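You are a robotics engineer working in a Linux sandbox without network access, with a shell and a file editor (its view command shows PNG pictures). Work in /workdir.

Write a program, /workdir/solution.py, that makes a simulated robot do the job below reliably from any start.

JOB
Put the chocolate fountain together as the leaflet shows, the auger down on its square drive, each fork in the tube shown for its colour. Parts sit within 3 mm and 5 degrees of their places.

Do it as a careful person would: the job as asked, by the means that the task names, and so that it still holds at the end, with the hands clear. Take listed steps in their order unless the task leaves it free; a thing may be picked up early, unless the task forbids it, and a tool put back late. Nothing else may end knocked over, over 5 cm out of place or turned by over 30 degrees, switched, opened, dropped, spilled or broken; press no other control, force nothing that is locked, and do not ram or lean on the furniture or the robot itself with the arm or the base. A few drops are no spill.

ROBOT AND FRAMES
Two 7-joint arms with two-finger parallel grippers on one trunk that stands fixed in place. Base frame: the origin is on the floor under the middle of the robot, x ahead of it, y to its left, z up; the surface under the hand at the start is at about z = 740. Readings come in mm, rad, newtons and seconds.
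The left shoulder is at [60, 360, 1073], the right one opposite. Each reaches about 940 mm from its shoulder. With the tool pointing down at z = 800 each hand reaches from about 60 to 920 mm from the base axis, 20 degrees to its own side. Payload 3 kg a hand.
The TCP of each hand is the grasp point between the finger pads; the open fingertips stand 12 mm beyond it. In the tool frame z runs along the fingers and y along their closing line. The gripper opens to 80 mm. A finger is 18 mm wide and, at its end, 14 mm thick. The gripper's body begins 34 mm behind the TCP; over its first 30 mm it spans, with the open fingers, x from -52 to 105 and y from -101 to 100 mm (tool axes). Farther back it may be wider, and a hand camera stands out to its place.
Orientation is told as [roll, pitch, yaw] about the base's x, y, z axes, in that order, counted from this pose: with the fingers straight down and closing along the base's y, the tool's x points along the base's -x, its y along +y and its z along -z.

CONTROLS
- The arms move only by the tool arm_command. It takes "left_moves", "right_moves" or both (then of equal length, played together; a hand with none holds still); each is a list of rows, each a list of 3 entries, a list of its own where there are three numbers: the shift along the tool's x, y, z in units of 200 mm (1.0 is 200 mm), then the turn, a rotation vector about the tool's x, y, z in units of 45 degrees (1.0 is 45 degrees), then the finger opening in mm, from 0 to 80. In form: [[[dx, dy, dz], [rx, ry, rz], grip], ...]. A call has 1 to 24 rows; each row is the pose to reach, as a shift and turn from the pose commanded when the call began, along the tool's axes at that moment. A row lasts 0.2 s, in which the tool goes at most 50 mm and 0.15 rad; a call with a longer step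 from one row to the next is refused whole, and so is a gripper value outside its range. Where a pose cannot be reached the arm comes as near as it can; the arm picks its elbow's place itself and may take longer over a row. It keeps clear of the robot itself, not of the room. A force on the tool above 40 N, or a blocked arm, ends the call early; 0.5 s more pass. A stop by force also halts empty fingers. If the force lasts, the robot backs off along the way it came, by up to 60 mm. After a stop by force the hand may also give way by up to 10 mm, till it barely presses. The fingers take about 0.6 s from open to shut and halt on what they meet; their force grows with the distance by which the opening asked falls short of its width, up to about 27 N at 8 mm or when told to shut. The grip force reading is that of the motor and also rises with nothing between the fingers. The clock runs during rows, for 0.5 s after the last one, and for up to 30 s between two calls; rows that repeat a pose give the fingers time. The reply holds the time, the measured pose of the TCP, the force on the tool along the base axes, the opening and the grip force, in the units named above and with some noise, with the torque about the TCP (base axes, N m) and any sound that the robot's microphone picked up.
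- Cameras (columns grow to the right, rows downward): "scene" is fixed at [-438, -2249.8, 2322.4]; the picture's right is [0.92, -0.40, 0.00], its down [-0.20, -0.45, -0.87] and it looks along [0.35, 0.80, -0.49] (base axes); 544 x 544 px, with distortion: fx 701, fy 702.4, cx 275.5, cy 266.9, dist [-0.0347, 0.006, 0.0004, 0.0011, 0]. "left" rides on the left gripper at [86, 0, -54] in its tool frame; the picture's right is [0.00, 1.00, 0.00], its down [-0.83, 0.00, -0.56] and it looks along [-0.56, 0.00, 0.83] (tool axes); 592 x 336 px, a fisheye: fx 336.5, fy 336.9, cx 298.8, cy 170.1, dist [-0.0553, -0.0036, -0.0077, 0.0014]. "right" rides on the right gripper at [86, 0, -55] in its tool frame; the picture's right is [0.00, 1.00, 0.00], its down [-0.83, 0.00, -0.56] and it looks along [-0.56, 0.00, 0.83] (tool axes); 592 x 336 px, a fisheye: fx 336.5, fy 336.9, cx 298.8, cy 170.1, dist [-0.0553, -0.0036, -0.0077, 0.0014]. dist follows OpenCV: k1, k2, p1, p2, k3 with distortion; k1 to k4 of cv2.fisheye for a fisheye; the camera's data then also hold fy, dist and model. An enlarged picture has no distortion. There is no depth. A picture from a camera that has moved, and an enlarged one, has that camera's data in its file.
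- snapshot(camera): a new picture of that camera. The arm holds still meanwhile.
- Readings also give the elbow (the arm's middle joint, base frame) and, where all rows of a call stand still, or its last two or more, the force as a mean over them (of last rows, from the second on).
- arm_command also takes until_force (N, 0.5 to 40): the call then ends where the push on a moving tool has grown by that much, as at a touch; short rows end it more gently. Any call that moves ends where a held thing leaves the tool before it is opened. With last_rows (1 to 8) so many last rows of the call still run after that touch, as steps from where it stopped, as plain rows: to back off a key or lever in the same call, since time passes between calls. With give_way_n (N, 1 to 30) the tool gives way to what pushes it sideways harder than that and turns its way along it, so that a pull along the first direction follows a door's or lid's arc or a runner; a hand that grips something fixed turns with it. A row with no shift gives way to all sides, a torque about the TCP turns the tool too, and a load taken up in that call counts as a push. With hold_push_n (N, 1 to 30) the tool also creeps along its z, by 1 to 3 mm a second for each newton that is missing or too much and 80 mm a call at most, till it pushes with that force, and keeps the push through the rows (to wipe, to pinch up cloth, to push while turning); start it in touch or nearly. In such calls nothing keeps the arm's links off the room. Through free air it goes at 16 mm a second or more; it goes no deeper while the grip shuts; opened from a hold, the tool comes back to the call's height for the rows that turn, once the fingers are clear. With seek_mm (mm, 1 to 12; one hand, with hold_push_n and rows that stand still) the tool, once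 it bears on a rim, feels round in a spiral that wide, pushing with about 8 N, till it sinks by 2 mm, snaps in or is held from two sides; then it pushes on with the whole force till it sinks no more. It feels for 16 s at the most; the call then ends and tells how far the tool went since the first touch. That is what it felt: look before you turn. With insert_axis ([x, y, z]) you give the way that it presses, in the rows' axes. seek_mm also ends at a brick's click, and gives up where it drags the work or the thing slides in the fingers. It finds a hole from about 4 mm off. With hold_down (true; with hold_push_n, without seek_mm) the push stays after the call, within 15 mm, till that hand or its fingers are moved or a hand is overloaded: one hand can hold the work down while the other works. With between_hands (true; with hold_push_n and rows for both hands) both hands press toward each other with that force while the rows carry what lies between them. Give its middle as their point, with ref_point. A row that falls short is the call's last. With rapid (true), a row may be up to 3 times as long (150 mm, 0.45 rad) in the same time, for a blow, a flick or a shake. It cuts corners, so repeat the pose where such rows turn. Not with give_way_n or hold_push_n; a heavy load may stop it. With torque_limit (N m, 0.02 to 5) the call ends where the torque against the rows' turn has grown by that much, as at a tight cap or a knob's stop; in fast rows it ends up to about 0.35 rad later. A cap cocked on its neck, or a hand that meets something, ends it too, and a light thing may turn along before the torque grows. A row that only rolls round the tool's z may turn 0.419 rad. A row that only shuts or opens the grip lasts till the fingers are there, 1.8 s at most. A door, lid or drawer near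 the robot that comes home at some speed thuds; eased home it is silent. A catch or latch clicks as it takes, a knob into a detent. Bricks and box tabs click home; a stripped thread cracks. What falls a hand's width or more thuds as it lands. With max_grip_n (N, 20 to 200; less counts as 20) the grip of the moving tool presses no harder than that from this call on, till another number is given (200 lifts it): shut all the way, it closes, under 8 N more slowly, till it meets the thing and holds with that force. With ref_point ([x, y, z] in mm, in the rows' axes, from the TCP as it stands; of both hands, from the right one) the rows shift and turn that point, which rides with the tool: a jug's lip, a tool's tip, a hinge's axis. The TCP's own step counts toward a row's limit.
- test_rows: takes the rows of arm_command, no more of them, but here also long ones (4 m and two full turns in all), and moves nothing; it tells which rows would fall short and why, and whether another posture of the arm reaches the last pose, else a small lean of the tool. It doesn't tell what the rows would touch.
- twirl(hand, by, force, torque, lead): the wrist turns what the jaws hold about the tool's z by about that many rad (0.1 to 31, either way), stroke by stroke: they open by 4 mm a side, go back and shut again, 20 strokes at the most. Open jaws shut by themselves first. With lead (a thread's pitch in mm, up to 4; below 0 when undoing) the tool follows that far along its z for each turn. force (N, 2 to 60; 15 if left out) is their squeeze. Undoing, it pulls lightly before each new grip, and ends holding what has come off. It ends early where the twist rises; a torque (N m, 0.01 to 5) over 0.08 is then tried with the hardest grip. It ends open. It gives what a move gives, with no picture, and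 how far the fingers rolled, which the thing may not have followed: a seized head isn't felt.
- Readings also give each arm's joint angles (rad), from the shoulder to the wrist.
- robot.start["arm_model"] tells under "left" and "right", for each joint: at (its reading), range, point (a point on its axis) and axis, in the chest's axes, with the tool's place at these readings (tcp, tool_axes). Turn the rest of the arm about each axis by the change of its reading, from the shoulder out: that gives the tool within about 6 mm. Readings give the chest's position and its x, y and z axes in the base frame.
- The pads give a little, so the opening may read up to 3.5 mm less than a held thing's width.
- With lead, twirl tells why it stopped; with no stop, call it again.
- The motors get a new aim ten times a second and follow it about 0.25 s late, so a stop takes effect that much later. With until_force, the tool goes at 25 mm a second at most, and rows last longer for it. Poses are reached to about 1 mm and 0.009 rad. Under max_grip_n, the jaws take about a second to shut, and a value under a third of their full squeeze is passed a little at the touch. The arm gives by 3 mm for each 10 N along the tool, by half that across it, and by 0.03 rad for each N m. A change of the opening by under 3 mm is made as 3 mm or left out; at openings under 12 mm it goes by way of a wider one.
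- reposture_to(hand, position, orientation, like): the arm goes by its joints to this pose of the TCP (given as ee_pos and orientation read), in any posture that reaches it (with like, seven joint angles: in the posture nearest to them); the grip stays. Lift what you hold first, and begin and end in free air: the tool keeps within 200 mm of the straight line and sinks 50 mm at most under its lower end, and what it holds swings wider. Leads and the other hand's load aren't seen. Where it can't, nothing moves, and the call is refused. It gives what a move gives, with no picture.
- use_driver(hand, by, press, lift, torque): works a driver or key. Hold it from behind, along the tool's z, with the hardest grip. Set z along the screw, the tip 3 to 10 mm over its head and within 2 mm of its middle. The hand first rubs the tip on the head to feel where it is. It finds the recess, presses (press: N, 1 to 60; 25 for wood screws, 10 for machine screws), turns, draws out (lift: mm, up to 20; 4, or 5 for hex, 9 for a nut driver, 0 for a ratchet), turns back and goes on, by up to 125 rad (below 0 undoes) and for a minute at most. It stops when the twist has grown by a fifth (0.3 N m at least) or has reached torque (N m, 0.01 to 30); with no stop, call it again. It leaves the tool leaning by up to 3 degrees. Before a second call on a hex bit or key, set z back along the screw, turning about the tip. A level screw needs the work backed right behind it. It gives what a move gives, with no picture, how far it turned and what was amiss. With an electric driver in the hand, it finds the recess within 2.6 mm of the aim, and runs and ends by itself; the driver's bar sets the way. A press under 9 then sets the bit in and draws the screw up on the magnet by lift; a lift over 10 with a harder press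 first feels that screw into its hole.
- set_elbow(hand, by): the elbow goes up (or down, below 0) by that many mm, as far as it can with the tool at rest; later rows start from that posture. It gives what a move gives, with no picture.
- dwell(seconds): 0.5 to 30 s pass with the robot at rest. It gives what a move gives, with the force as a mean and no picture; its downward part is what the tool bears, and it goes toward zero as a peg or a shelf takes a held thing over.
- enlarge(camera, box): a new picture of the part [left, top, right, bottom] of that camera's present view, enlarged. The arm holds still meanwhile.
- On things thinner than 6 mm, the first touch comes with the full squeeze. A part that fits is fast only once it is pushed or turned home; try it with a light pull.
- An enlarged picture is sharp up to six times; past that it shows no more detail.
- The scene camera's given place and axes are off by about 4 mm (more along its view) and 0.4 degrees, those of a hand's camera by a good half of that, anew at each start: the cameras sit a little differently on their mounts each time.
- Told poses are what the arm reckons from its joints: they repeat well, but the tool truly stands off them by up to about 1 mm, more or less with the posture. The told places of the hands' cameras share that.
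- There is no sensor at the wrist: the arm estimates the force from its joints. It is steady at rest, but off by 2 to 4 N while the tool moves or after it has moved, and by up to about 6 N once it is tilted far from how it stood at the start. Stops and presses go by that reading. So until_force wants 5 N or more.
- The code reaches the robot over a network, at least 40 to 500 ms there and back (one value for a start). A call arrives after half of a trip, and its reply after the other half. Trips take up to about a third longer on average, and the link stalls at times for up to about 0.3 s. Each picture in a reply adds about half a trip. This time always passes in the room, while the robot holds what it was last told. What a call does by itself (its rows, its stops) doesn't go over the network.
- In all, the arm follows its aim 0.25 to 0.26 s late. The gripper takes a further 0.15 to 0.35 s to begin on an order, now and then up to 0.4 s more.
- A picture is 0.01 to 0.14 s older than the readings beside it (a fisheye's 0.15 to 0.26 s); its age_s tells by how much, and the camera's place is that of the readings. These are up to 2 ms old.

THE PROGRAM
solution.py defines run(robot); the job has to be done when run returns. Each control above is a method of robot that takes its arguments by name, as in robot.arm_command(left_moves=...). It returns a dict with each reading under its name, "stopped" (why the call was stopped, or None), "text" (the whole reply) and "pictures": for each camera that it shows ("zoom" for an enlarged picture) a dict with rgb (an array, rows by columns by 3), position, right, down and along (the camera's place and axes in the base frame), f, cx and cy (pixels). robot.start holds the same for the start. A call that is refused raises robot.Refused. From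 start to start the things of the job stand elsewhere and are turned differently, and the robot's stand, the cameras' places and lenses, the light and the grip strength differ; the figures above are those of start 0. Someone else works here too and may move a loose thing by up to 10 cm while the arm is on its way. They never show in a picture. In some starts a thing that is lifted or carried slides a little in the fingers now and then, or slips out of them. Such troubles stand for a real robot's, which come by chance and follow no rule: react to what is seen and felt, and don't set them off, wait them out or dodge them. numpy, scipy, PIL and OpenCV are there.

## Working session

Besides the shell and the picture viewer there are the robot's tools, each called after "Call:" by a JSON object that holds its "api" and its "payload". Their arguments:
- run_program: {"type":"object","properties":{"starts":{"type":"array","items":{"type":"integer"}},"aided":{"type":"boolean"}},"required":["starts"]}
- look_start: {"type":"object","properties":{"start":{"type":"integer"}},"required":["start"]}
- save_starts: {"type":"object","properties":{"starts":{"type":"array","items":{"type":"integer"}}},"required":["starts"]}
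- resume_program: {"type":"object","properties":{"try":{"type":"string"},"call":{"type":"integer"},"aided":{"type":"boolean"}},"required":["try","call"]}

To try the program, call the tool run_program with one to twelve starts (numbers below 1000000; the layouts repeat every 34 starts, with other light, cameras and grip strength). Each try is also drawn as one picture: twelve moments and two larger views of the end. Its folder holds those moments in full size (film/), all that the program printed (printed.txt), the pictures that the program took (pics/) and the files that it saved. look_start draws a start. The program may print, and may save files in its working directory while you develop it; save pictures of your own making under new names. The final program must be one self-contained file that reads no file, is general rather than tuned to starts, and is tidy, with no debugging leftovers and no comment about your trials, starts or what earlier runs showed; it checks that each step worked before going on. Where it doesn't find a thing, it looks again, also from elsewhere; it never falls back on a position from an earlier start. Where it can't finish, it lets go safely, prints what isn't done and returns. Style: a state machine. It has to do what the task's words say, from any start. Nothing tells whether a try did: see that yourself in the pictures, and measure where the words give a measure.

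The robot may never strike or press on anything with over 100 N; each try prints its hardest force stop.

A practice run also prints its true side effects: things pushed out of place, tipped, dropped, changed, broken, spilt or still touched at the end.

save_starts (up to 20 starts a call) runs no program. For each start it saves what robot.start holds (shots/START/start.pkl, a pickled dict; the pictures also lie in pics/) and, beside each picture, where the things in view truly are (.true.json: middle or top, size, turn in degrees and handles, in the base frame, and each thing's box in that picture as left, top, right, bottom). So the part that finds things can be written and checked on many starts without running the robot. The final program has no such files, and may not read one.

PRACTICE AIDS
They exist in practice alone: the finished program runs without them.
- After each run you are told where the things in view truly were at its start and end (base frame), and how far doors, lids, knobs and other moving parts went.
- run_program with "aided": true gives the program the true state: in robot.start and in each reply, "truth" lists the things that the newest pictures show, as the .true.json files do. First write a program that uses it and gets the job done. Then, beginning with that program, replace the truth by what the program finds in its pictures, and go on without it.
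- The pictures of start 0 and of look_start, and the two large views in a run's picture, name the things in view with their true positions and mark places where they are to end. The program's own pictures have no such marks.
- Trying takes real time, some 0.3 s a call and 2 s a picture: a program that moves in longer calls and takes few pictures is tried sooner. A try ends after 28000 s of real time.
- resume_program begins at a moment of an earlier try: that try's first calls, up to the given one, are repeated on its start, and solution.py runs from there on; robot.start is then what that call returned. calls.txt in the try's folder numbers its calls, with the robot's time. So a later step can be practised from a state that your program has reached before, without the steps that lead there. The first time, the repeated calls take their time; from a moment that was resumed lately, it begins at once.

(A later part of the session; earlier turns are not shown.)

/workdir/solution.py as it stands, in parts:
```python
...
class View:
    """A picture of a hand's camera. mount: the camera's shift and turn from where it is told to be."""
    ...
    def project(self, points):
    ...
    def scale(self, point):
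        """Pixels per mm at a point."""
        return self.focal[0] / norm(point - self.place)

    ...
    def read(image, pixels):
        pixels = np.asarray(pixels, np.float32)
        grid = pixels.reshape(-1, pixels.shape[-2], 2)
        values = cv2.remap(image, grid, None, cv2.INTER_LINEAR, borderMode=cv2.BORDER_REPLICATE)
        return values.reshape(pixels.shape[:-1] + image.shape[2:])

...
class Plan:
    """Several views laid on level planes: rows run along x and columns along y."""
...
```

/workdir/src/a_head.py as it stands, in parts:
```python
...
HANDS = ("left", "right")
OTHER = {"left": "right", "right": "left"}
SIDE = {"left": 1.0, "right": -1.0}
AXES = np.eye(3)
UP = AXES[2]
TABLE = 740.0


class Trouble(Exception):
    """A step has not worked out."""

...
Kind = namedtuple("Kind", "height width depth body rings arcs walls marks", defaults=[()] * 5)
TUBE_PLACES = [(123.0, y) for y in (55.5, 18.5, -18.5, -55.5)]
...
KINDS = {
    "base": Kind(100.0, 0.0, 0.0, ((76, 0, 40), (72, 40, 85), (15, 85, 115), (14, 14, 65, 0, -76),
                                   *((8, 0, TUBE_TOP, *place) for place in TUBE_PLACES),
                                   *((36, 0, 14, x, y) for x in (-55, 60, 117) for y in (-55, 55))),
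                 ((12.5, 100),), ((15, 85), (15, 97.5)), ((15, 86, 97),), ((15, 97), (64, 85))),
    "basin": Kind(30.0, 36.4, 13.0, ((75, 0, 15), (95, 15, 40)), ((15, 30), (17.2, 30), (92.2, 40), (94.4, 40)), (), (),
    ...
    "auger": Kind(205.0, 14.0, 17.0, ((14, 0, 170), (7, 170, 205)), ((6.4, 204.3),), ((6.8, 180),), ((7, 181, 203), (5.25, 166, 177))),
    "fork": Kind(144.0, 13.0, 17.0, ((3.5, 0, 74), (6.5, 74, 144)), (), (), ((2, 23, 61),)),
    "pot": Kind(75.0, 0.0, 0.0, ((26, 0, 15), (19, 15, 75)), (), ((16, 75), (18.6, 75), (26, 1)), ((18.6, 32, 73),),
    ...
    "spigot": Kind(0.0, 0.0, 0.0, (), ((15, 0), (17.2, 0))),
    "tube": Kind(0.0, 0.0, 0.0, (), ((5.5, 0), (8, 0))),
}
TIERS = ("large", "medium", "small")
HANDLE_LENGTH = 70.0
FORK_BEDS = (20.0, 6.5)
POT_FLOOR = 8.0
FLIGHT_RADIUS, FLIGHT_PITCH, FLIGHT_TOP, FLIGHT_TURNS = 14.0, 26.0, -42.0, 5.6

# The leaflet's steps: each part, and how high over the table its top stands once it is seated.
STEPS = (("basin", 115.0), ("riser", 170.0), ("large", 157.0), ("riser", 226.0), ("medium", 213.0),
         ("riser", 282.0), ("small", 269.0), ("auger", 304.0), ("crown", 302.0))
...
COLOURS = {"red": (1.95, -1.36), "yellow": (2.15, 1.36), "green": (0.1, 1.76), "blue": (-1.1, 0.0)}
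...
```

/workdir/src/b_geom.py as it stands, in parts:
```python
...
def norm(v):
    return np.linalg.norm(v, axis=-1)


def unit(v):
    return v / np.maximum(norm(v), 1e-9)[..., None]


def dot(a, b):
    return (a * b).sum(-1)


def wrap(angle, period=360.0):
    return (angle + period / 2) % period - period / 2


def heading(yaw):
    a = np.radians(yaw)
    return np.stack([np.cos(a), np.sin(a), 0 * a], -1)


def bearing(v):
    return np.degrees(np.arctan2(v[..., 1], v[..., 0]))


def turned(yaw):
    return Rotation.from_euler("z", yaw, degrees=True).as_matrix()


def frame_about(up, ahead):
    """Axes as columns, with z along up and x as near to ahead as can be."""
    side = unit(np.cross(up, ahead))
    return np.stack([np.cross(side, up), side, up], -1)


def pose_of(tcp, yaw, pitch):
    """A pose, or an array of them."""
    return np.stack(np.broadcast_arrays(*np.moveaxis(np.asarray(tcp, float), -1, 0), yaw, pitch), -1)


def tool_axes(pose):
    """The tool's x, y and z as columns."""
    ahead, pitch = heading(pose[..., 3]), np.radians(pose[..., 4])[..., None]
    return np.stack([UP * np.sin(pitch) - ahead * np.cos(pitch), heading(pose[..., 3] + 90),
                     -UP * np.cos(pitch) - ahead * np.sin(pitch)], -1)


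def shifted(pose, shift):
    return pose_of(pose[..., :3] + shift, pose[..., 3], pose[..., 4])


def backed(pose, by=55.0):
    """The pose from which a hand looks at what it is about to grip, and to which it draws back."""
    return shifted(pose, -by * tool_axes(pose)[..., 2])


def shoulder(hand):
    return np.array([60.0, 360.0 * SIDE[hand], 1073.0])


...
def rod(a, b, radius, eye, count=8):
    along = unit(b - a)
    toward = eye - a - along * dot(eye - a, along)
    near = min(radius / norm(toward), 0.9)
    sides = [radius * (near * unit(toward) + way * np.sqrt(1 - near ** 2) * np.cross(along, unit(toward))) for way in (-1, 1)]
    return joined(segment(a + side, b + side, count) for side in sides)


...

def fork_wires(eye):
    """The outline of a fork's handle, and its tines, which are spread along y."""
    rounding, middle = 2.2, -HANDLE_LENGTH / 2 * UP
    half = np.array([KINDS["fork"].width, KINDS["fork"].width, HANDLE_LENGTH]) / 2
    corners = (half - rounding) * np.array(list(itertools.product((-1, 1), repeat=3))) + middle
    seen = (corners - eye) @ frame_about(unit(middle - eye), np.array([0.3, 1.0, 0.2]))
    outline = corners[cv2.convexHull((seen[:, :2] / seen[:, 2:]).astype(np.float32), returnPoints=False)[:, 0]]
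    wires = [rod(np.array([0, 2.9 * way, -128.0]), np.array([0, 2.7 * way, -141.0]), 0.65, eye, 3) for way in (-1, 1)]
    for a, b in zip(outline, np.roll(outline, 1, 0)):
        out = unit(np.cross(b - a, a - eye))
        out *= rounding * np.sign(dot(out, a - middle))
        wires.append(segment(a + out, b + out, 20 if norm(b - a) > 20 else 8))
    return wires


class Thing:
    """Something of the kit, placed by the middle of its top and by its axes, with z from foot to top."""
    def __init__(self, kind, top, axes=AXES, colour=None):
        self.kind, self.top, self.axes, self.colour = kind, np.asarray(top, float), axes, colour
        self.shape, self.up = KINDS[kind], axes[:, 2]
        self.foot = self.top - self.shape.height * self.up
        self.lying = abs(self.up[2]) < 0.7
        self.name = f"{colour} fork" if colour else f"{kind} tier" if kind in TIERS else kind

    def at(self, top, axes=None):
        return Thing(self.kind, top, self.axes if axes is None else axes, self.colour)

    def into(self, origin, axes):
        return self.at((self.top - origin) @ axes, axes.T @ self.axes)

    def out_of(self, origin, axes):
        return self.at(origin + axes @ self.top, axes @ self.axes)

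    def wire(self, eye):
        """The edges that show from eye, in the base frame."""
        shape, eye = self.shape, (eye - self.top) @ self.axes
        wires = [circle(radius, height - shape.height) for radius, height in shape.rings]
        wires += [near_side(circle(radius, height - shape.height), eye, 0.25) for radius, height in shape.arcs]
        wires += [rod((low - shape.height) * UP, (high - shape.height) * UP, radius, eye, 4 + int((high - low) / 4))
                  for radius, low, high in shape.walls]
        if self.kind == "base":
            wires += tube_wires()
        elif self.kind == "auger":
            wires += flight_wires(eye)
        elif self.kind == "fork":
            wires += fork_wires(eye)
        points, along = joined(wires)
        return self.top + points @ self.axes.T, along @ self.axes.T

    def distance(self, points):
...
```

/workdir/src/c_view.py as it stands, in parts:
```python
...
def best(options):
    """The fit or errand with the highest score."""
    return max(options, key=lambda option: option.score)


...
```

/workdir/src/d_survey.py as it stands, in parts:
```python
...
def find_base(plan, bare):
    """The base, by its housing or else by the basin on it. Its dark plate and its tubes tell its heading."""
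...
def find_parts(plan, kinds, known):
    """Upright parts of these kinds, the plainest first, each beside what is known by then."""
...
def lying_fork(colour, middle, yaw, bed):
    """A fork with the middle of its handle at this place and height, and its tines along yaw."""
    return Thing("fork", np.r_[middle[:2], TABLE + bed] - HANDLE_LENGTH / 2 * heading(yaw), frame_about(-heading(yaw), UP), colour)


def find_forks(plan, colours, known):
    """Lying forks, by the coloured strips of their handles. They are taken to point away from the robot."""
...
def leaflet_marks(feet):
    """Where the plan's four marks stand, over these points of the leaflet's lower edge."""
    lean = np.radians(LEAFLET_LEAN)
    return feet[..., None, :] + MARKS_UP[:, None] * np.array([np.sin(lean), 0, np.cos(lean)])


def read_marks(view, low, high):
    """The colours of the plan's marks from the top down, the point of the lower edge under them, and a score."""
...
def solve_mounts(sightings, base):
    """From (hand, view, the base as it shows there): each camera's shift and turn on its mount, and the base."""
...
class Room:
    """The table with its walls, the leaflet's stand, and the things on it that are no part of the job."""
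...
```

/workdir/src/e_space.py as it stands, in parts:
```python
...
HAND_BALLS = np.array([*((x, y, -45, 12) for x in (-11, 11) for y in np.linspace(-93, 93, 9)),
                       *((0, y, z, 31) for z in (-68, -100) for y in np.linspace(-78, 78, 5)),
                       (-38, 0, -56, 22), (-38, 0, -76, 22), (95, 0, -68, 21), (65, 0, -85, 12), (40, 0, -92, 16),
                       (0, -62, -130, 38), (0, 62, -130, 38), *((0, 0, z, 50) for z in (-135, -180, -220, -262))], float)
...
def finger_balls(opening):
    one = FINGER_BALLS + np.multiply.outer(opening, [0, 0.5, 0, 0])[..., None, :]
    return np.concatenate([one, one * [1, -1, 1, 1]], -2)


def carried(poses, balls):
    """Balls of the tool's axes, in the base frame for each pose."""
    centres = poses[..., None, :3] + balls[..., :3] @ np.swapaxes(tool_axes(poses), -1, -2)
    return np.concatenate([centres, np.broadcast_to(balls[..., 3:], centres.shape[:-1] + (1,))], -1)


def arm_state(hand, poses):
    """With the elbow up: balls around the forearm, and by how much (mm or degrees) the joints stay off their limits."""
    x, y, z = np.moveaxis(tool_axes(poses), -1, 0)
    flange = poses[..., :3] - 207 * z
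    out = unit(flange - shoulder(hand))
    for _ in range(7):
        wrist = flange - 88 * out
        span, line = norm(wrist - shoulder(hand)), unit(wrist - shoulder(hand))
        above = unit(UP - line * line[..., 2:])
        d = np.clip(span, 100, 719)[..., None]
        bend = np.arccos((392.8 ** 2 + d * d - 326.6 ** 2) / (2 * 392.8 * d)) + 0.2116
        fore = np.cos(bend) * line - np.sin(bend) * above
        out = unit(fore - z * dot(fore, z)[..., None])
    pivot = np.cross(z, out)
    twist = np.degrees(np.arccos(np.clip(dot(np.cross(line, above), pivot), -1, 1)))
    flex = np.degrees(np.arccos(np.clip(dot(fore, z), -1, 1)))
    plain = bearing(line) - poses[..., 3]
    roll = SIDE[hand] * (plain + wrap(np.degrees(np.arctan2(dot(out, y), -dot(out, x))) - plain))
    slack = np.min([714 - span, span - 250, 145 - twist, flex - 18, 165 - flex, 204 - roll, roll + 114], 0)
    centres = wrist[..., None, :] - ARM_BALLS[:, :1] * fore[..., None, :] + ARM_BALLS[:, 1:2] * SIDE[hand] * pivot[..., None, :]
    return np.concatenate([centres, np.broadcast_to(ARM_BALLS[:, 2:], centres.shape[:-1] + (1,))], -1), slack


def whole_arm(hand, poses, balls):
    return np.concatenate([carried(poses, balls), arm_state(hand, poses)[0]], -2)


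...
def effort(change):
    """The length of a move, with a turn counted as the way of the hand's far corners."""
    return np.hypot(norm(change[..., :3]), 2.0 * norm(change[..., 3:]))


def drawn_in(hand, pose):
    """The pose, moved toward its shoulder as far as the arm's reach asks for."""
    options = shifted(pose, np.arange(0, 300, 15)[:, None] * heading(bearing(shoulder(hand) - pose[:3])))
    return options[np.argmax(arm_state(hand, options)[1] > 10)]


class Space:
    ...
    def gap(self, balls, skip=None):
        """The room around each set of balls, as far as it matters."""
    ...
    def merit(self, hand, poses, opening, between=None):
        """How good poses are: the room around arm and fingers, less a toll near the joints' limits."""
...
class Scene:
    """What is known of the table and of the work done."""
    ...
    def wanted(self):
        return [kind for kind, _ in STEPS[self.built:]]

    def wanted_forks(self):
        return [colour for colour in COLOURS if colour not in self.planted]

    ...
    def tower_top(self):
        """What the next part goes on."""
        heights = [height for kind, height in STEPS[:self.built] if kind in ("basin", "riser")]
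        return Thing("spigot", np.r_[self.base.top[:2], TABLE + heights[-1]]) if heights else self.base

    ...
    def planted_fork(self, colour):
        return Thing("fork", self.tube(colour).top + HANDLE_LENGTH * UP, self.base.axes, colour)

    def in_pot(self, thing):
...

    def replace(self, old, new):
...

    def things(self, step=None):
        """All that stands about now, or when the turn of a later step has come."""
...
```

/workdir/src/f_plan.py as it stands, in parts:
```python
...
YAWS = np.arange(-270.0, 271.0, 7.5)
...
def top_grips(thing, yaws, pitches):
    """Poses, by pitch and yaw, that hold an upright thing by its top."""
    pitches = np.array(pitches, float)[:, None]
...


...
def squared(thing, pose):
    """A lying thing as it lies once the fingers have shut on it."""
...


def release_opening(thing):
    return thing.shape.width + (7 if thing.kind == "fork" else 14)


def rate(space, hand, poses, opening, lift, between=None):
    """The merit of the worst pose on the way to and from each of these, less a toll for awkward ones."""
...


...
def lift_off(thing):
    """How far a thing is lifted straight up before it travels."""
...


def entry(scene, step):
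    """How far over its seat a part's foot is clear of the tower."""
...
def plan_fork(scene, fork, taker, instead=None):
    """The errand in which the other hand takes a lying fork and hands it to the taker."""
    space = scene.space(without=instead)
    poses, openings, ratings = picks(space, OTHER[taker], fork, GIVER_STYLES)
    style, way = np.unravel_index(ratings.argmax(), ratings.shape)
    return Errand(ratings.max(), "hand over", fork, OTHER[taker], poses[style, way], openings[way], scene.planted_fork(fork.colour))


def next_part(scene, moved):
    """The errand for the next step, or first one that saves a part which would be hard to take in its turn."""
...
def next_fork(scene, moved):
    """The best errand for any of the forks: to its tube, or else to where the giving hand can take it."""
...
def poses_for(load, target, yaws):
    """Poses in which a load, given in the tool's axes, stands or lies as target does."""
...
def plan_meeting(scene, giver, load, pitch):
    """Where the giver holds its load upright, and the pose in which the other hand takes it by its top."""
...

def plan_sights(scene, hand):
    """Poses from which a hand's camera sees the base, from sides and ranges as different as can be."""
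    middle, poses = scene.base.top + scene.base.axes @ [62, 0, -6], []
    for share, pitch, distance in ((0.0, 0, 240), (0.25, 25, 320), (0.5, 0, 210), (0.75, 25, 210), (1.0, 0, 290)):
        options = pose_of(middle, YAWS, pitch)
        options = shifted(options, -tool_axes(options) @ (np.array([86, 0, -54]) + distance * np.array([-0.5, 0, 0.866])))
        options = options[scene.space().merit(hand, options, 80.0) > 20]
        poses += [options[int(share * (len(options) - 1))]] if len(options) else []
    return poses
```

```bash
cd /workdir; python - <<'E'
s=open('src/a_head.py').read()
s=s.replace('''    "tube": Kind(0.0, 0.0, 0.0, (), ((5.5, 0), (8, 0))),
''','''    "tube": Kind(0.0, 0.0, 0.0, (), ((5.5, 0), (8, 0))),
    "knob": Kind(205.0, 0.0, 0.0, (), ((6.4, 204.3),), (), ((7, 186, 203),)),
    "handle": Kind(0.0, 0.0, 0.0),
''')
s=s.replace('''TIERS = ("large", "medium", "small")
''','''TIERS = ("large", "medium", "small")
STICKS_OUT = {"auger": "knob", "fork": "handle"}
''')
s=s.replace('''((3.5, 0, 74), (6.5, 74, 144)), (), (), ((2, 23, 61),)),''','''((3.5, 0, 74), (6.5, 74, 144)), (), (), ((2, 23, 61),)),''')
open('src/a_head.py','w').write(s)
s=open('src/b_geom.py').read()
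s=s.replace('''def fork_wires(eye):
    """The outline of a fork's handle, and its tines, which are spread along y."""
''','''def tine_wires(eye):
    return [rod(np.array([0, 2.9 * way, -128.0]), np.array([0, 2.7 * way, -141.0]), 0.65, eye, 3) for way in (-1, 1)]


def handle_wires(eye):
    """The outline of a fork's handle, a rounded square bar."""
''')
s=s.replace('''    wires = [rod(np.array([0, 2.9 * way, -128.0]), np.array([0, 2.7 * way, -141.0]), 0.65, eye, 3) for way in (-1, 1)]
''','''    wires = []
''')
s=s.replace('''        elif self.kind == "fork":
            wires += fork_wires(eye)
''','''        elif self.kind == "fork":
            wires += handle_wires(eye) + tine_wires(eye)
        elif self.kind == "handle":
            wires += handle_wires(eye)
''')
s=s.replace('''        self.name = f"{colour} fork"''','''        self.inspected = False
        self.name = f"{colour} fork"''')
open('src/b_geom.py','w').write(s)
s=open('src/e_space.py').read()
s=s.replace("flex - 18,","2 * flex - 16,")
open('src/e_space.py','w').write(s)
E
cat > src/g_rig.py <<'E'


# ---------------------------------------------------------------------------------------- arms

class Rig:
    """The two arms with their cameras. load: what a hand holds, in its tool's axes."""

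    def __init__(self, robot):
        self.robot, self.reply = robot, robot.start
        self.yaw = {hand: np.degrees(self.reply[hand + "_orientation"][2]) for hand in HANDS}
        self.grip = {hand: min(self.opening(hand), 80.0) for hand in HANDS}
        self.load = dict.fromkeys(HANDS)
        self.mount = {hand: np.zeros(6) for hand in HANDS}
        self.lens = {hand: self._view(hand, robot.start["pictures"][hand]) for hand in HANDS}

    def frame(self, hand):
        turn = Rotation.from_euler("xyz", self.reply[hand + "_orientation"]).as_matrix()
        return np.array(self.reply[hand + "_ee_pos"], float), turn * [-1, 1, -1]

    def pose(self, hand):
        tcp, axes = self.frame(hand)
        yaw = self.yaw[hand] + wrap(bearing(axes[:, 1]) - 90 - self.yaw[hand])
        return pose_of(tcp, yaw, np.degrees(np.arctan2(axes[2, 0], -axes[2, 2])))

    def opening(self, hand):
        return float(self.reply[hand + "_opening"])

    def held(self, hand):
        return self.load[hand].out_of(*self.frame(hand))

    def hold(self, hand, thing):
        self.load[hand] = thing.into(*self.frame(hand))

    def balls(self, hand):
        fingers = finger_balls(max(self.opening(hand), self.grip[hand]))
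        return np.concatenate([HAND_BALLS, fingers, *([self.load[hand].balls()] if self.load[hand] else [])])

    def _command(self, hand, rows, **limits):
        self.reply = self.robot.arm_command(**{hand + "_moves": rows}, **limits)
        for side, load in self.load.items():
            if load and self.opening(side) < 0.5 * load.shape.width:
                self.load[side] = None
                raise Trouble(f"the {load.name} has slipped out of the fingers")
        return bool(self.reply["stopped"])

    def move(self, hand, goal, pace=40.0, **limits):
        """A straight move that starts and ends softly. Tells whether it was stopped."""
        start, (tcp, axes) = self.pose(hand), self.frame(hand)
        length = max(norm(goal[:3] - start[:3]) / pace, norm(goal[3:] - start[3:]) / 7.0)
        count = int(length) + (1 if length < 0.4 else 3)
        steps = np.minimum(np.minimum(np.arange(count) + 1, np.arange(count, 0, -1)), 3)
        poses = start + np.cumsum(steps)[:, None] / steps.sum() * (goal - start)
        for chunk in np.array_split(poses, 1 + count // 22):
            turns = Rotation.from_matrix(axes.T @ tool_axes(chunk)).as_rotvec(degrees=True) / 45
            rows = [[shift.tolist(), turn.tolist(), self.grip[hand]] for shift, turn in zip((chunk[:, :3] - tcp) @ axes / 200, turns)]
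            self.yaw[hand], tcp, axes = chunk[-1, 3], chunk[-1, :3], tool_axes(chunk[-1])
            if self._command(hand, rows, **limits):
                return True
        return False

    def go(self, hand, goal, pace=40.0):
        if self.move(hand, goal, pace):
            raise Trouble(f"the {hand} arm was stopped: {self.reply['stopped']}")

    def settle(self, hand, goal):
        """Goes to a nearby pose as exactly as the arm can."""
        for _ in range(4):
            if effort(goal - self.pose(hand)) < 0.6:
                return
            self.go(hand, goal, 20.0)
        if effort(goal - self.pose(hand)) > 4:
            raise Trouble(f"the {hand} hand does not reach its place")

    def feel(self, hand, shift, force=8.0):
        """Moves slowly by a shift, till a touch at most. Tells whether there was one."""
        return self.move(hand, shifted(self.pose(hand), shift), 10.0, until_force=force)

    def fingers(self, hand, opening):
        self.grip[hand] = float(opening)
        self._command(hand, [[[0, 0, 0], [0, 0, 0], self.grip[hand]]])

    def shut_on(self, hand, thing):
        self.fingers(hand, 0)
        if abs(self.opening(hand) - thing.shape.width) > 4:
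            self.fingers(hand, min(thing.shape.width + 12, 80))
            raise Trouble(f"the fingers have not caught the {thing.name}")
        self.hold(hand, thing)

    def let_go(self, hand):
        """Opens a hand, and tells where its load is left."""
        thing, self.load[hand] = self.held(hand), None
        self.fingers(hand, release_opening(thing))
        return thing

    def look(self, hand, points=None, margin=15.0):
        """A picture at rest: the whole view, or an enlarged one that shows these points with a margin."""
        self.reply = self.robot.dwell(seconds=0.5)
        if points is None:
            return self._view(hand, self.robot.snapshot(camera=hand)["pictures"][hand])
        lens, (tcp, axes) = self.lens[hand], self.frame(hand)
        points = lens.tcp + (points - tcp) @ axes @ lens.tool.T
        size = np.array(lens.rgb.shape[1::-1])
        pixels = np.clip(lens.project(points), 0, size)
        half = np.clip(np.ptp(pixels, axis=0).max() / 2 + margin * lens.scale(points.mean(0)), 46, size.min() / 2)
        middle = np.clip((pixels.min(0) + pixels.max(0)) / 2, half, size - half)
        box = [int(value) for value in np.r_[middle - half, middle + half]]
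        return self._view(hand, self.robot.enlarge(camera=hand, box=box)["pictures"]["zoom"])

    def look_at(self, hand, *things, margin=15.0):
        eye = carried(self.pose(hand), np.r_[CAMERA, 0][None])[0, :3]
        return self.look(hand, np.concatenate([thing.wire(eye)[0] for thing in things]), margin)

    def _view(self, hand, picture):
        return View(picture, *self.frame(hand), self.opening(hand), self.mount[hand])
E
cat > src/h_job.py <<'E'


# ----------------------------------------------------------------------------------- close looks

PLAIN = 0.42


def fit_upright(view, thing, reach=16.0):
    """An upright thing that stands at a known height."""
    return fit(view, thing, AXES * [reach, reach, 0.3])


def fit_auger(view, auger, shifts, turns, pivot):
    """The auger, whichever way its flight is turned."""
    spun = [auger.at(auger.top, auger.axes @ turned(angle)) for angle in range(0, 360, 30)]
    return best(fit(view, option, shifts, [*turns, 18 * auger.up], pivot) for option in spun)


def fit_lying_fork(view, fork):
    """A fork on its rest or on the table, pointing either way."""
    middle, yaw = fork.top - HANDLE_LENGTH / 2 * fork.up, bearing(-fork.up)
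    options = [lying_fork(fork.colour, middle, yaw + flip, bed) for bed in FORK_BEDS for flip in (0, 180)]
    return best(fit(view, option, AXES * [10, 10, 0.5], [8 * UP], middle) for option in options)


def plain(found):
    if found.score < PLAIN:
        raise Trouble(f"the {found.thing.name} is not where it was")
    found.thing.inspected = True
    return found.thing


# ------------------------------------------------------------------------------------- the job

PARKED = {hand: np.array([400.0, 400.0 * SIDE[hand], 1150.0, 0.0, 0.0]) for hand in HANDS}
SURVEY_POSES = {"left": ((540, 380, 1100, 0, 25), (660, 330, 1080, 0, 0), (560, 100, 1100, 0, 15)),
                "right": ((540, -250, 1100, 0, 25), (660, -220, 1080, 0, 0), (660, -20, 1060, 0, -10))}
SURVEY_AREA = ((290, -500), (1060, 700))
LEAFLET_AREA = ((760, -300), (1000, 100))
ELSEWHERE = np.array([(0, 0, 0, 0, 0), (-30, 50, 30, 20, 0), (20, -50, 10, -20, 0), (-70, 0, 70, 0, -5)], float)
PECKS = np.array([0 * UP, 0 * UP, *(1.5 * heading(np.arange(0, 360, 90))), *(2.8 * heading(np.arange(30, 390, 60))),
                  *(4.5 * heading(np.arange(0, 360, 45)))])
SEATED, DRIVE_HEIGHT = 3.5, 12.0


class Job:
    """The state machine: each state does one thing, checks it, and returns the next state."""

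    MOST_TROUBLES = 7

    def __init__(self, robot):
        self.rig, self.scene = Rig(robot), Scene()
        self.errand = self.plan = self.meeting = None
        self.calibrated = False
        self.troubles, self.moved = Counter(), Counter()

    def run(self):
        state = self.survey
        while state:
            try:
                state = state()
            except (Trouble, self.rig.robot.Refused) as trouble:
                print(f"{state.__name__}: {trouble}")
                self.troubles[self.progress()] += 1
                state = self.recover if self.troubles[self.progress()] < self.MOST_TROUBLES else self.give_up

    def progress(self):
        return self.scene.built + len(self.scene.planted)

    # ------------------------------------------------------------------------------ finding out

    def survey(self):
        scene, views = self.scene, []
        for hand in HANDS:
            for pose in SURVEY_POSES[hand]:
                self.travel(hand, self.lookout(hand, pose))
                views.append(self.rig.look(hand))
        plan = Plan(views, *SURVEY_AREA, 1.5)
        scene.base = find_base(plan, scene.built == 0)
        standing = [scene.base, *map(scene.seat, range(scene.built))]
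        parts = find_parts(plan, ["pot", *(kind for kind in scene.wanted() if kind != "auger")], standing)
        forks = find_forks(plan, scene.wanted_forks(), standing + parts)
        scene.pot = next((part for part in parts if part.kind == "pot"), scene.pot)
        scene.loose = [part for part in parts if part.kind != "pot"] + forks
        if scene.pot and "auger" in scene.wanted():
            scene.loose.append(scene.in_pot(Thing("auger", UP)))
        if scene.room:
            return self.choose if self.calibrated else self.calibrate
        if not scene.pot or len(scene.loose) < len(STEPS) + len(COLOURS) - self.troubles[0]:
            raise Trouble("not all of the kit is in sight")
        self.plan, scene.rest = plan, np.mean([(fork.top + fork.foot)[:2] / 2 for fork in forks or parts], 0)
        return self.read_leaflet

    def read_leaflet(self):
        low, high = np.array(LEAFLET_AREA, float)
        corners = leaflet_marks(np.array([(x, y, TABLE) for x, y in itertools.product(*zip(low, high))]))
        first, foot, _ = read_marks(self.rig.look("right", corners.reshape(-1, 3)), low, high)
        order, foot, score = read_marks(self.rig.look("right", leaflet_marks(foot), 30), foot[:2] - 15, foot[:2] + 15)
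        if order != first or score < 0.3:
            raise Trouble("the leaflet's plan cannot be read")
        print("forks, from the base's +y to its -y:", ", ".join(order))
        self.scene.order, self.scene.room = order, Room(self.plan, self.scene.things(), foot)
        return self.calibrate

    def calibrate(self):
        scene, sightings = self.scene, []
        for hand in reversed(HANDS):
            base = scene.base
            for pose in plan_sights(scene, hand):
                self.travel(hand, pose, 80)
                view = self.rig.look_at(hand, base)
                found = fit(view, base, AXES * [9, 9, 4], [4 * UP], base.top + 62 * base.axes[:, 0])
                found = fit(view, found.thing, AXES * 1.5, AXES * 1.0, base.top + 62 * base.axes[:, 0])
                if found.score > PLAIN:
                    sightings.append((hand, view, found.thing))
            if sum(side == hand for side, _, _ in sightings) < 3:
                raise Trouble(f"the {hand} camera has too few sights of the base")
        self.rig.mount, scene.base = solve_mounts(sightings, scene.base)
        self.calibrated = True
        return self.choose

    def choose(self):
        scene = self.scene
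        if scene.wanted():
            self.errand = next_part(scene, self.moved)
        elif not scene.wanted_forks():
            return self.finish
        elif not all(thing.inspected for thing in scene.loose):
            return self.inspect_forks
        else:
            self.errand = next_fork(scene, self.moved)
        if self.errand.score < -40:
            raise Trouble("there is no way to take the next thing")
        return self.sight_tower if self.errand.purpose == "seat" else self.take

    def inspect_forks(self):
        scene = self.scene
        first = next(thing for thing in scene.loose if not thing.inspected)
        forks = [thing for thing in scene.loose if not thing.inspected and norm(thing.top - first.top) < 125]
        hand, pose = plan_look(scene, np.mean([(fork.top + fork.foot) / 2 for fork in forks], 0), 240)
        self.travel(hand, pose, 80)
        for fork in forks:
            scene.replace(fork, plain(fit_lying_fork(self.rig.look_at(hand, fork), fork)))
        return self.choose

    def sight_tower(self):
        """Looks at what the part goes on, with the hand turned as it will be then."""
        scene, hand, top = self.scene, self.errand.hand, self.scene.tower_top()
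        self.travel(hand, backed(self.errand.drop), 80)
        seen = plain(fit_upright(self.rig.look_at(hand, top), top, 10))
        scene.base = scene.base.at(np.r_[seen.top[:2], scene.base.top[2]])
        self.errand = self.errand._replace(target=scene.seat(scene.built))
        return self.take

    # -------------------------------------------------------------------------------- handling

    def take(self):
        rig, scene, errand = self.rig, self.scene, self.errand
        hand, thing, pose = errand.hand, errand.thing, errand.pick
        self.travel(hand, backed(pose), errand.opening)
        seen = self.inspect(hand, thing)
        scene.replace(thing, seen)
        if norm(seen.top - thing.top) > 14:
            return self.choose
        pose = regripped(pose, thing, seen)
        rig.settle(hand, backed(pose))
        if rig.feel(hand, pose[:3] - rig.pose(hand)[:3]):
            raise Trouble(f"the hand has met something on its way to the {thing.name}")
        rig.shut_on(hand, squared(seen, rig.pose(hand)) if seen.lying else seen)
        scene.replace(seen, None)
        if thing.kind == "auger":
            rig.go(hand, shifted(rig.pose(hand), (seen.foot - seen.top) * [1, 1, 0]), 5.0)
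            rig.hold(hand, seen.at(rig.held(hand).top, frame_about(UP, seen.axes[:, 0])))
        rig.go(hand, shifted(rig.pose(hand), lift_off(thing) * UP), 15.0)
        return {"seat": self.seat, "aside": self.put_aside, "hand over": self.hand_over}[errand.purpose]

    def inspect(self, hand, thing):
        """A loose thing, as it shows from close by."""
        if thing.kind == "fork":
            return plain(fit_lying_fork(self.rig.look_at(hand, thing), thing))
        if thing.kind == "auger":
            view = self.rig.look_at(hand, thing, self.scene.pot)
            self.scene.pot = plain(fit_upright(view, self.scene.pot))
            auger = self.scene.in_pot(thing)
            return plain(fit_auger(view, auger, AXES * [1.2, 1.2, 0.5], 5 * AXES[:2], auger.foot + 35 * UP))
        view = self.rig.look_at(hand, thing)
        kinds = TIERS if thing.kind in TIERS else [thing.kind]
        found = best(fit_upright(view, Thing(kind, thing.foot + KINDS[kind].height * UP)) for kind in kinds)
        if found.thing.kind != thing.kind:
            raise Trouble(f"what was taken for the {thing.name} is the {found.thing.name}")
        return plain(found)

    def check_load(self, hand):
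        """Finds how the load sits in the fingers now."""
        rig, held = self.rig, self.rig.held(hand)
        view, (tcp, axes) = rig.look_at(hand, held), rig.frame(hand)
        for slide, tilt in ((4, 3), (12, 9), (20, 25)):
            turns = [tilt * axes[:, 1], 1.5 * heading(rig.pose(hand)[3]), *[8 * held.up] * (held.kind == "auger")]
            found = fit(view, held, axes.T * [[slide], [1.5], [slide]], turns, tcp)
            if found.score > PLAIN + 0.1:
                break
        rig.hold(hand, plain(found))

    def bring(self, hand, target, clear, yaw):
        """Carries the load over its target and finds how it sits. Tells the yaw in which to let it down."""
        for spare in (25, 0):
            poses = poses_for(self.rig.load[hand], target, yaw + YAWS)
            ratings = rate(self.scene.space(), hand, poses, release_opening(target), clear + 20) - 0.1 * np.abs(poses[:, 3] - yaw)
            pose = poses[ratings.argmax()]
            self.travel(hand, drawn_in(hand, shifted(pose, (clear + spare) * UP)))
            if target.lying or not spare:
                return pose[3]
            self.check_load(hand)

    def let_down(self, hand, target, yaw, height, force=8.0):
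        """Lowers the load from a height over its target till it touches. Tells how high it stays, or inf without a touch."""
        poses = poses_for(self.rig.load[hand], target, np.array([yaw]))
        pose = poses[np.abs(poses[:, 3] - yaw).argmin()]
        self.rig.go(hand, shifted(self.rig.pose(hand), max(pose[2] + height - self.rig.pose(hand)[2], 0) * UP), 15.0)
        self.rig.settle(hand, shifted(pose, height * UP))
        touched = self.rig.feel(hand, -(height + 5) * UP, force)
        return self.rig.pose(hand)[2] - pose[2] if touched else np.inf

    def peck(self, hand, target, yaw, clear, rest=0.0):
        """Feels about till the load sinks to its target, or to rest over it. Tells how high it stays."""
        height = clear
        for count, offset in enumerate(PECKS):
            high = self.let_down(hand, target.at(target.top + offset), yaw, height)
            if high < rest + SEATED:
                return high
            height = min(high + 5, clear)
            if count % 6 == 0 or high == np.inf:
                self.rig.go(hand, shifted(self.rig.pose(hand), (clear - min(high, clear) * (high < np.inf)) * UP), 15.0)
                self.check_load(hand)
                height = clear
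            if high == np.inf and count > 1:
                break
        raise Trouble(f"the {target.name} does not go into its place")

    def leave(self, hand):
        """Lets go and draws back. Tells where the load is left."""
        thing = self.rig.let_go(hand)
        self.rig.go(hand, backed(self.rig.pose(hand)), 20.0)
        return thing

    def seat(self):
        hand, target, clear = self.errand.hand, self.errand.target, entry(self.scene, self.scene.built)
        yaw = self.bring(hand, target, clear, self.errand.drop[3])
        if self.peck(hand, target, yaw, clear, DRIVE_HEIGHT * (target.kind == "auger")) > SEATED:
            return self.turn_auger
        return self.check_seated

    def turn_auger(self):
        """Turns the auger step by step till its socket drops over the square drive."""
        hand, target = self.errand.hand, self.errand.target
        held, yaw = self.rig.held(hand), self.rig.pose(hand)[3]
        target = target.at(np.r_[held.foot[:2], target.top[2]])
        square = wrap(bearing(target.axes[:, 0]) - bearing(held.axes[:, 0]) + SOCKET_TURN, 90)
        for step in sorted(np.arange(-45, 45, 5.0), key=abs):
            if self.let_down(hand, target, yaw + wrap(square + step, 90), DRIVE_HEIGHT + 3, 6.0) < SEATED + 2:
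                return self.check_seated
        raise Trouble("the auger does not drop on its drive")

    def check_seated(self):
        hand, target = self.errand.hand, self.errand.target
        self.leave(hand)
        shown = Thing(STICKS_OUT.get(target.kind, target.kind), target.top, target.axes)
        if target.kind == "fork":
            shown = shown.at(shown.top, turned(self.rig.pose(hand)[3]))
        found = fit(self.rig.look_at(hand, shown), shown, AXES * [4, 4, 14])
        if found.score < PLAIN - 0.1 or norm(found.thing.top - target.top) > 3.5:
            print(f"the {target.name} is not seen in its place")
        if target.kind == "fork":
            self.scene.planted.append(target.colour)
        else:
            self.scene.built += 1
        return self.choose

    def put_aside(self):
        hand, target = self.errand.hand, self.errand.target
        clear = KINDS["pot"].height + 10 if target.kind in STICKS_OUT and not target.lying else 15.0
        self.let_down(hand, target, self.bring(hand, target, clear, self.errand.drop[3]), clear, 6.0)
        self.moved[target.colour or target.kind] += 1
        self.scene.replace(None, target.at(self.leave(hand).top))
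        self.scene.loose[-1].inspected = True
        return self.choose

    def hand_over(self):
        rig, giver, taker = self.rig, self.errand.hand, OTHER[self.errand.hand]
        give, take = plan_meeting(self.scene, giver, rig.load[giver], self.errand.drop[4])
        self.travel(giver, give)
        self.travel(taker, backed(take), rig.load[giver].shape.width + 22, alone=False)
        held, (tcp, axes) = rig.held(giver), rig.frame(giver)
        found = fit(rig.look_at(taker, held), held, [8 * UP, 4 * heading(give[3]), 3 * axes[:, 1]], [5 * axes[:, 1], 2 * heading(give[3])], tcp)
        seen = plain(found)
        take = top_grips(seen, take[3], [take[4]])[0, 0]
        rig.settle(taker, backed(take))
        if rig.feel(taker, take[:3] - rig.pose(taker)[:3]):
            raise Trouble(f"the {taker} hand has met something on its way to the {seen.name}")
        rig.shut_on(taker, seen)
        rig.let_go(giver)
        rig.go(giver, backed(rig.pose(giver)), 20.0)
        self.errand = self.errand._replace(hand=taker)
        return self.plant

    def plant(self):
        hand, colour = self.errand.hand, self.errand.thing.colour
        target, tube = self.scene.planted_fork(colour), self.scene.tube(colour)
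        clear = target.shape.height - HANDLE_LENGTH + 10
        yaw = self.bring(hand, target, clear + 10, self.errand.drop[3])
        target = target.at(plain(fit_upright(self.rig.look_at(hand, tube), tube, 12)).top + HANDLE_LENGTH * UP)
        self.errand = self.errand._replace(target=target)
        self.peck(hand, target, yaw, clear)
        return self.check_seated

    # --------------------------------------------------------------------------- moving about

    def travel(self, hand, goal, opening=None, alone=True):
        """Takes a hand to a pose through free space; alone, with the other hand parked."""
        rig, other = self.rig, OTHER[hand]
        if alone and effort(rig.pose(other) - PARKED[other]) > 20:
            self.travel(other, PARKED[other], alone=False)
        space = self.scene.space(other=whole_arm(other, rig.pose(other), rig.balls(other)))
        for margin in (22.0, 10.0, 2.0):
            route = space.route(hand, rig.pose(hand), goal, rig.balls(hand), margin)
            if route is not None:
                break
        else:
            raise Trouble(f"the {hand} hand finds no free way")
        for leg, pose in enumerate(route):
            if opening is not None and leg == len(route) - 1:
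                rig.grip[hand] = float(opening)
            rig.go(hand, pose)
        if effort(goal - rig.pose(hand)) > 15:
            raise Trouble(f"the {hand} hand does not reach its place")

    def lookout(self, hand, pose):
        """A pose for a survey: another one after each trouble, and high enough."""
        options = shifted(pose + ELSEWHERE[sum(self.troubles.values()) % len(ELSEWHERE)], np.arange(0, 300, 20)[:, None] * UP)
        options = np.array([drawn_in(hand, option) for option in options])
        return options[np.argmax(self.scene.space().gap(whole_arm(hand, options, self.rig.balls(hand))) > 40)]

    # ---------------------------------------------------------------------------------- endings

    def recover(self):
        for hand in HANDS:
            if self.rig.load[hand]:
                return self.give_up
            self.rig.fingers(hand, max(self.rig.opening(hand), 20))
            self.rig.go(hand, backed(self.rig.pose(hand), 30), 20.0)
        return self.survey

    def finish(self):
        for hand in HANDS:
            self.travel(hand, PARKED[hand], alone=False)
        print("the fountain is assembled")

    def give_up(self):
        print("not done:", ", ".join(self.scene.wanted() + [f"{colour} fork" for colour in self.scene.wanted_forks()]))


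def run(robot):
    Job(robot).run()
E
python - <<'E'
s=open('src/f_plan.py').read()
a=s.index('def plan_sights')
s=s[:a]+'''def look_poses(point, pitch, distance):
    """Poses of all yaws in which the camera looks at a point from a distance."""
    poses = pose_of(point, YAWS, pitch)
    return shifted(poses, -tool_axes(poses) @ (CAMERA + distance * SIGHT))


def plan_look(scene, point, distance):
    """The hand and the pose that best see a point."""
    poses = np.concatenate([look_poses(point, pitch, distance) for pitch in (20, 0)])
    ratings = {hand: rate(scene.space(), hand, poses, 80.0, 0.0) + 0.15 * poses[:, 4] for hand in HANDS}
    hand = max(HANDS, key=lambda side: ratings[side].max())
    return hand, poses[ratings[hand].argmax()]


def plan_sights(scene, hand):
    """Poses from which a hand's camera sees the base, from sides and ranges as different as can be."""
    poses = []
    for share, pitch, distance in ((0.0, 0, 240), (0.25, 25, 320), (0.5, 0, 210), (0.75, 25, 210), (1.0, 0, 290)):
        options = look_poses(scene.base.top + scene.base.axes @ [62, 0, -6], pitch, distance)
        options = options[scene.space().merit(hand, options, 80.0) > 20]
        poses += [options[int(share * (len(options) - 1))]] if len(options) else []
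    return poses
'''
s=s.replace('''def release_opening(thing):''','''def regripped(pose, thing, seen):
    """The pose for a thing, moved to where the thing has been seen."""
    if not thing.lying:
        return shifted(pose, seen.top - thing.top)
    turn = wrap(bearing(seen.up) - bearing(thing.up))
    return pose_of(seen.top + turned(turn) @ (pose[:3] - thing.top), pose[3] + turn, pose[4])


def release_opening(thing):''')
open('src/f_plan.py','w').write(s)
s=open('src/a_head.py').read()
s=s.replace('''TABLE = 740.0
''','''TABLE = 740.0

# A hand's camera in the tool's axes: its place, and a line of sight that passes clear of the fingers.
CAMERA, SIGHT = np.array([86.0, 0.0, -54.0]), np.array([-0.5, 0.0, 0.866])
''')
s=s.replace('''FLIGHT_TURNS = 14.0, 26.0, -42.0, 5.6
''','''FLIGHT_TURNS = 14.0, 26.0, -42.0, 5.6
SOCKET_TURN = 0.0
''')
open('src/a_head.py','w').write(s)
E
cat > dev/wrap.py <<'E'


# ======================= DEV WRAPPER =======================
import pickle, time as _time, sys as _sys, traceback
np.set_printoptions(suppress=True, precision=1, linewidth=200)
_N={'fountain base':'base','fountain basin':'basin','riser tube':'riser','large tier':'large','medium tier':'medium','small tier':'small','fountain crown':'crown','auger':'auger','narrow pot':'pot','dipping fork':'fork'}
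class _D: calls=0; truth=[]; recs=[]; job=None; state=''; pend=[]; t0=_time.process_time()
class _Proxy:
    def __init__(s,r): s._r=r; s.start=r.start; s.Refused=r.Refused
    def __getattr__(s,n):
        f=getattr(s._r,n)
        def g(**k):
            _flush(); r=f(**k); _D.calls+=1
            if n in('snapshot','enlarge'):
                _D.truth=r.get('truth',[])
                for p in r['pictures'].values(): p['n']=_D.calls; p['truth']=_D.truth
            elif r.get('stopped') and 'until_force' not in k: print('   STOP',_D.calls,r['stopped'][:150])
            snd=[l for l in r.get('text','').split('\n') if 'sound' in l.lower() or 'thud' in l.lower() or 'heard' in l.lower()]
            if snd: print('   SOUND',_D.calls,snd)
            return r
        return g
def _true_top(th,T):
    k={'spigot':None,'tube':None,'knob':'auger','handle':'fork'}.get(th.kind,th.kind); out=[]
    for t in T:
        kk=_N.get(t['name']); c=np.array(t['centre'],float)
        if kk=='base':
            ax=c-32*heading(t['yaw']); ax[2]=840
            if k=='base': out.append((ax,t))
            if th.kind=='tube': out+=[(ax+turned(t['yaw'])@np.r_[p,-6],t) for p in TUBE_PLACES]
        elif kk==k or (th.kind=='spigot' and kk in('basin','riser')):
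            H=KINDS[kk].height if kk else 0
            if kk: out.append((c+(10*UP if kk=='basin' else H/2*th.up),t))
    return min(out,key=lambda o:norm(o[0]-th.top),default=(None,None))
_fit=fit
def fit(view,thing,shifts,turns=(),pivot=None):
    f=_fit(view,thing,shifts,turns,pivot); _D.pend.append((view,thing,f,_D.state)); return f
def _flush():
    P,_D.pend=_D.pend,[]
    for kind in dict.fromkeys('tier' if p[1].kind in TIERS else p[1].kind for p in P):
        Q=[p for p in P if ('tier' if p[1].kind in TIERS else p[1].kind)==kind]
        view,th,f,st=max(Q,key=lambda p:p[2].score); tt,t=_true_top(f.thing,view.picture.get('truth',[]))
        s=f"   fit#{view.picture['n']} {f.thing.name} {f.score:.2f} d{f.thing.top-th.top} up{np.degrees(f.thing.up[:2]) if not f.thing.lying else round(bearing(f.thing.up),1)}"
        if len(Q)>1: s+=' 2nd %.2f'%sorted(p[2].score for p in Q)[-2]
        if tt is not None: s+=f" ERR{f.thing.top-tt} tilt{t['tilt']}"+(f" dyaw{wrap(bearing(f.thing.axes[:,0])-t['yaw']):.1f}" if kind in('base','auger') else '')
        print(s)
        _D.recs.append(dict(n=view.picture['n'],state=st,pic={k:v for k,v in view.picture.items() if k!='rgb'},tcp=view.tcp,tool=view.tool,place=view.place,cam=view.axes,opening=getattr(view,'opening',80),
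            guess=(th.kind,th.top,th.axes),found=(f.thing.kind,f.thing.top,f.thing.axes),score=f.score))
_view=Rig._view
def _v(self,hand,picture):
    v=_view(self,hand,picture); v.opening=self.opening(hand); picture['hand']=hand; picture['mount']=self.mount[hand]; return v
Rig._view=_v
def _swivel(rig,h):
    tcp,R=rig.frame(h); W=arm_state(h,rig.pose(h))[0]; w=W[0,:3]*8/9+W[1,:3]/9; line=unit(w-shoulder(h)); ab=unit(UP-line*line[2]); e=np.array(rig.reply[h+'_elbow'])-shoulder(h)
    return np.degrees(np.arctan2(dot(e,np.cross(line,ab)),dot(e,ab)))
def _wrap_state(name):
    f=getattr(Job,name)
    def g(self):
        _flush(); _D.state=name; e=self.errand
        if name!='choose': print(f"[{_D.calls} t{self.rig.reply['time']:.0f}] {name}"+(f" {e.purpose} {e.thing.name} {e.hand} {e.score:.0f} pick{e.pick} drop{e.drop}" if name=='take' else ''))
        try: return f(self)
        finally:
            _flush()
            if name=='survey': print('   ',self.scene.base and (self.scene.base.top[:2],round(bearing(self.scene.base.axes[:,0]))),' '.join(f'{t.colour or t.kind}{t.top[:2].round().astype(int)}' for t in self.scene.loose))
            if name=='calibrate': print('   mounts',{h:np.round(m,2).tolist() for h,m in self.rig.mount.items()},self.scene.base.top,bearing(self.scene.base.axes[:,0]),'left',self.scene.room.left,'far',self.scene.room.far)
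    g.__name__=name; setattr(Job,name,g)
import inspect as _i
for _n,_f in list(vars(Job).items()):
    if callable(_f) and _f.__code__.co_argcount==1 and _n not in('run','progress') and not _n.startswith('_'): _wrap_state(_n)
_ld=Job.let_down
def _let(self,hand,target,yaw,height,force=8.0):
    h=_ld(self,hand,target,yaw,height,force); print(f"   down#{_D.calls} high {h:.1f} foot-off {(self.rig.held(hand).foot-self.errand.target.foot)[:2]} yaw {yaw:.0f} F{self.rig.reply[hand+'_contact_force']}"); return h
Job.let_down=_let
_go=Rig.go
def _g(self,hand,goal,pace=40.0):
    _go(self,hand,goal,pace); e=effort(goal-self.pose(hand)); sw=_swivel(self,hand)
    if e>6 or abs(sw)>20: print(f"   go#{_D.calls} {hand} {goal} off {e:.1f} swivel {sw:.0f} slack {arm_state(hand,goal)[1]:.0f} q{np.round(self.reply[hand+'_joint angles'],2).tolist()}")
Rig.go=_g
def run(robot):
    try:
        _D.job=Job(_Proxy(robot)); _D.job.run()
    except Exception: traceback.print_exc(file=_sys.stdout)
    finally:
        _flush(); pickle.dump(_D.recs,open('recs.pkl','wb')); j=_D.job
        print('END progress',j.progress(),'troubles',dict(j.troubles),'calls',_D.calls,'cpu',round(_time.process_time()-_D.t0),'t',j.rig.reply['time'])
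E
cat > dev/build.sh <<'E'
#!/bin/bash
cd /workdir
if [ "$1" = final ]; then cat src/*.py > solution.py; else cat src/*.py dev/wrap.py $1 > solution.py; fi
python -m py_compile solution.py && python -m pyflakes solution.py 2>/dev/null | head; wc -l solution.py
E
chmod +x dev/build.sh; dev/build.sh
```

```text
1608 solution.py
```

```bash
cd /workdir; wc -l src/*.py dev/wrap.py
```

```text
   88 src/a_head.py
  182 src/b_geom.py
  201 src/c_view.py
  148 src/d_survey.py
  195 src/e_space.py
  233 src/f_plan.py
  114 src/g_rig.py
  363 src/h_job.py
   84 dev/wrap.py
 1608 total
```

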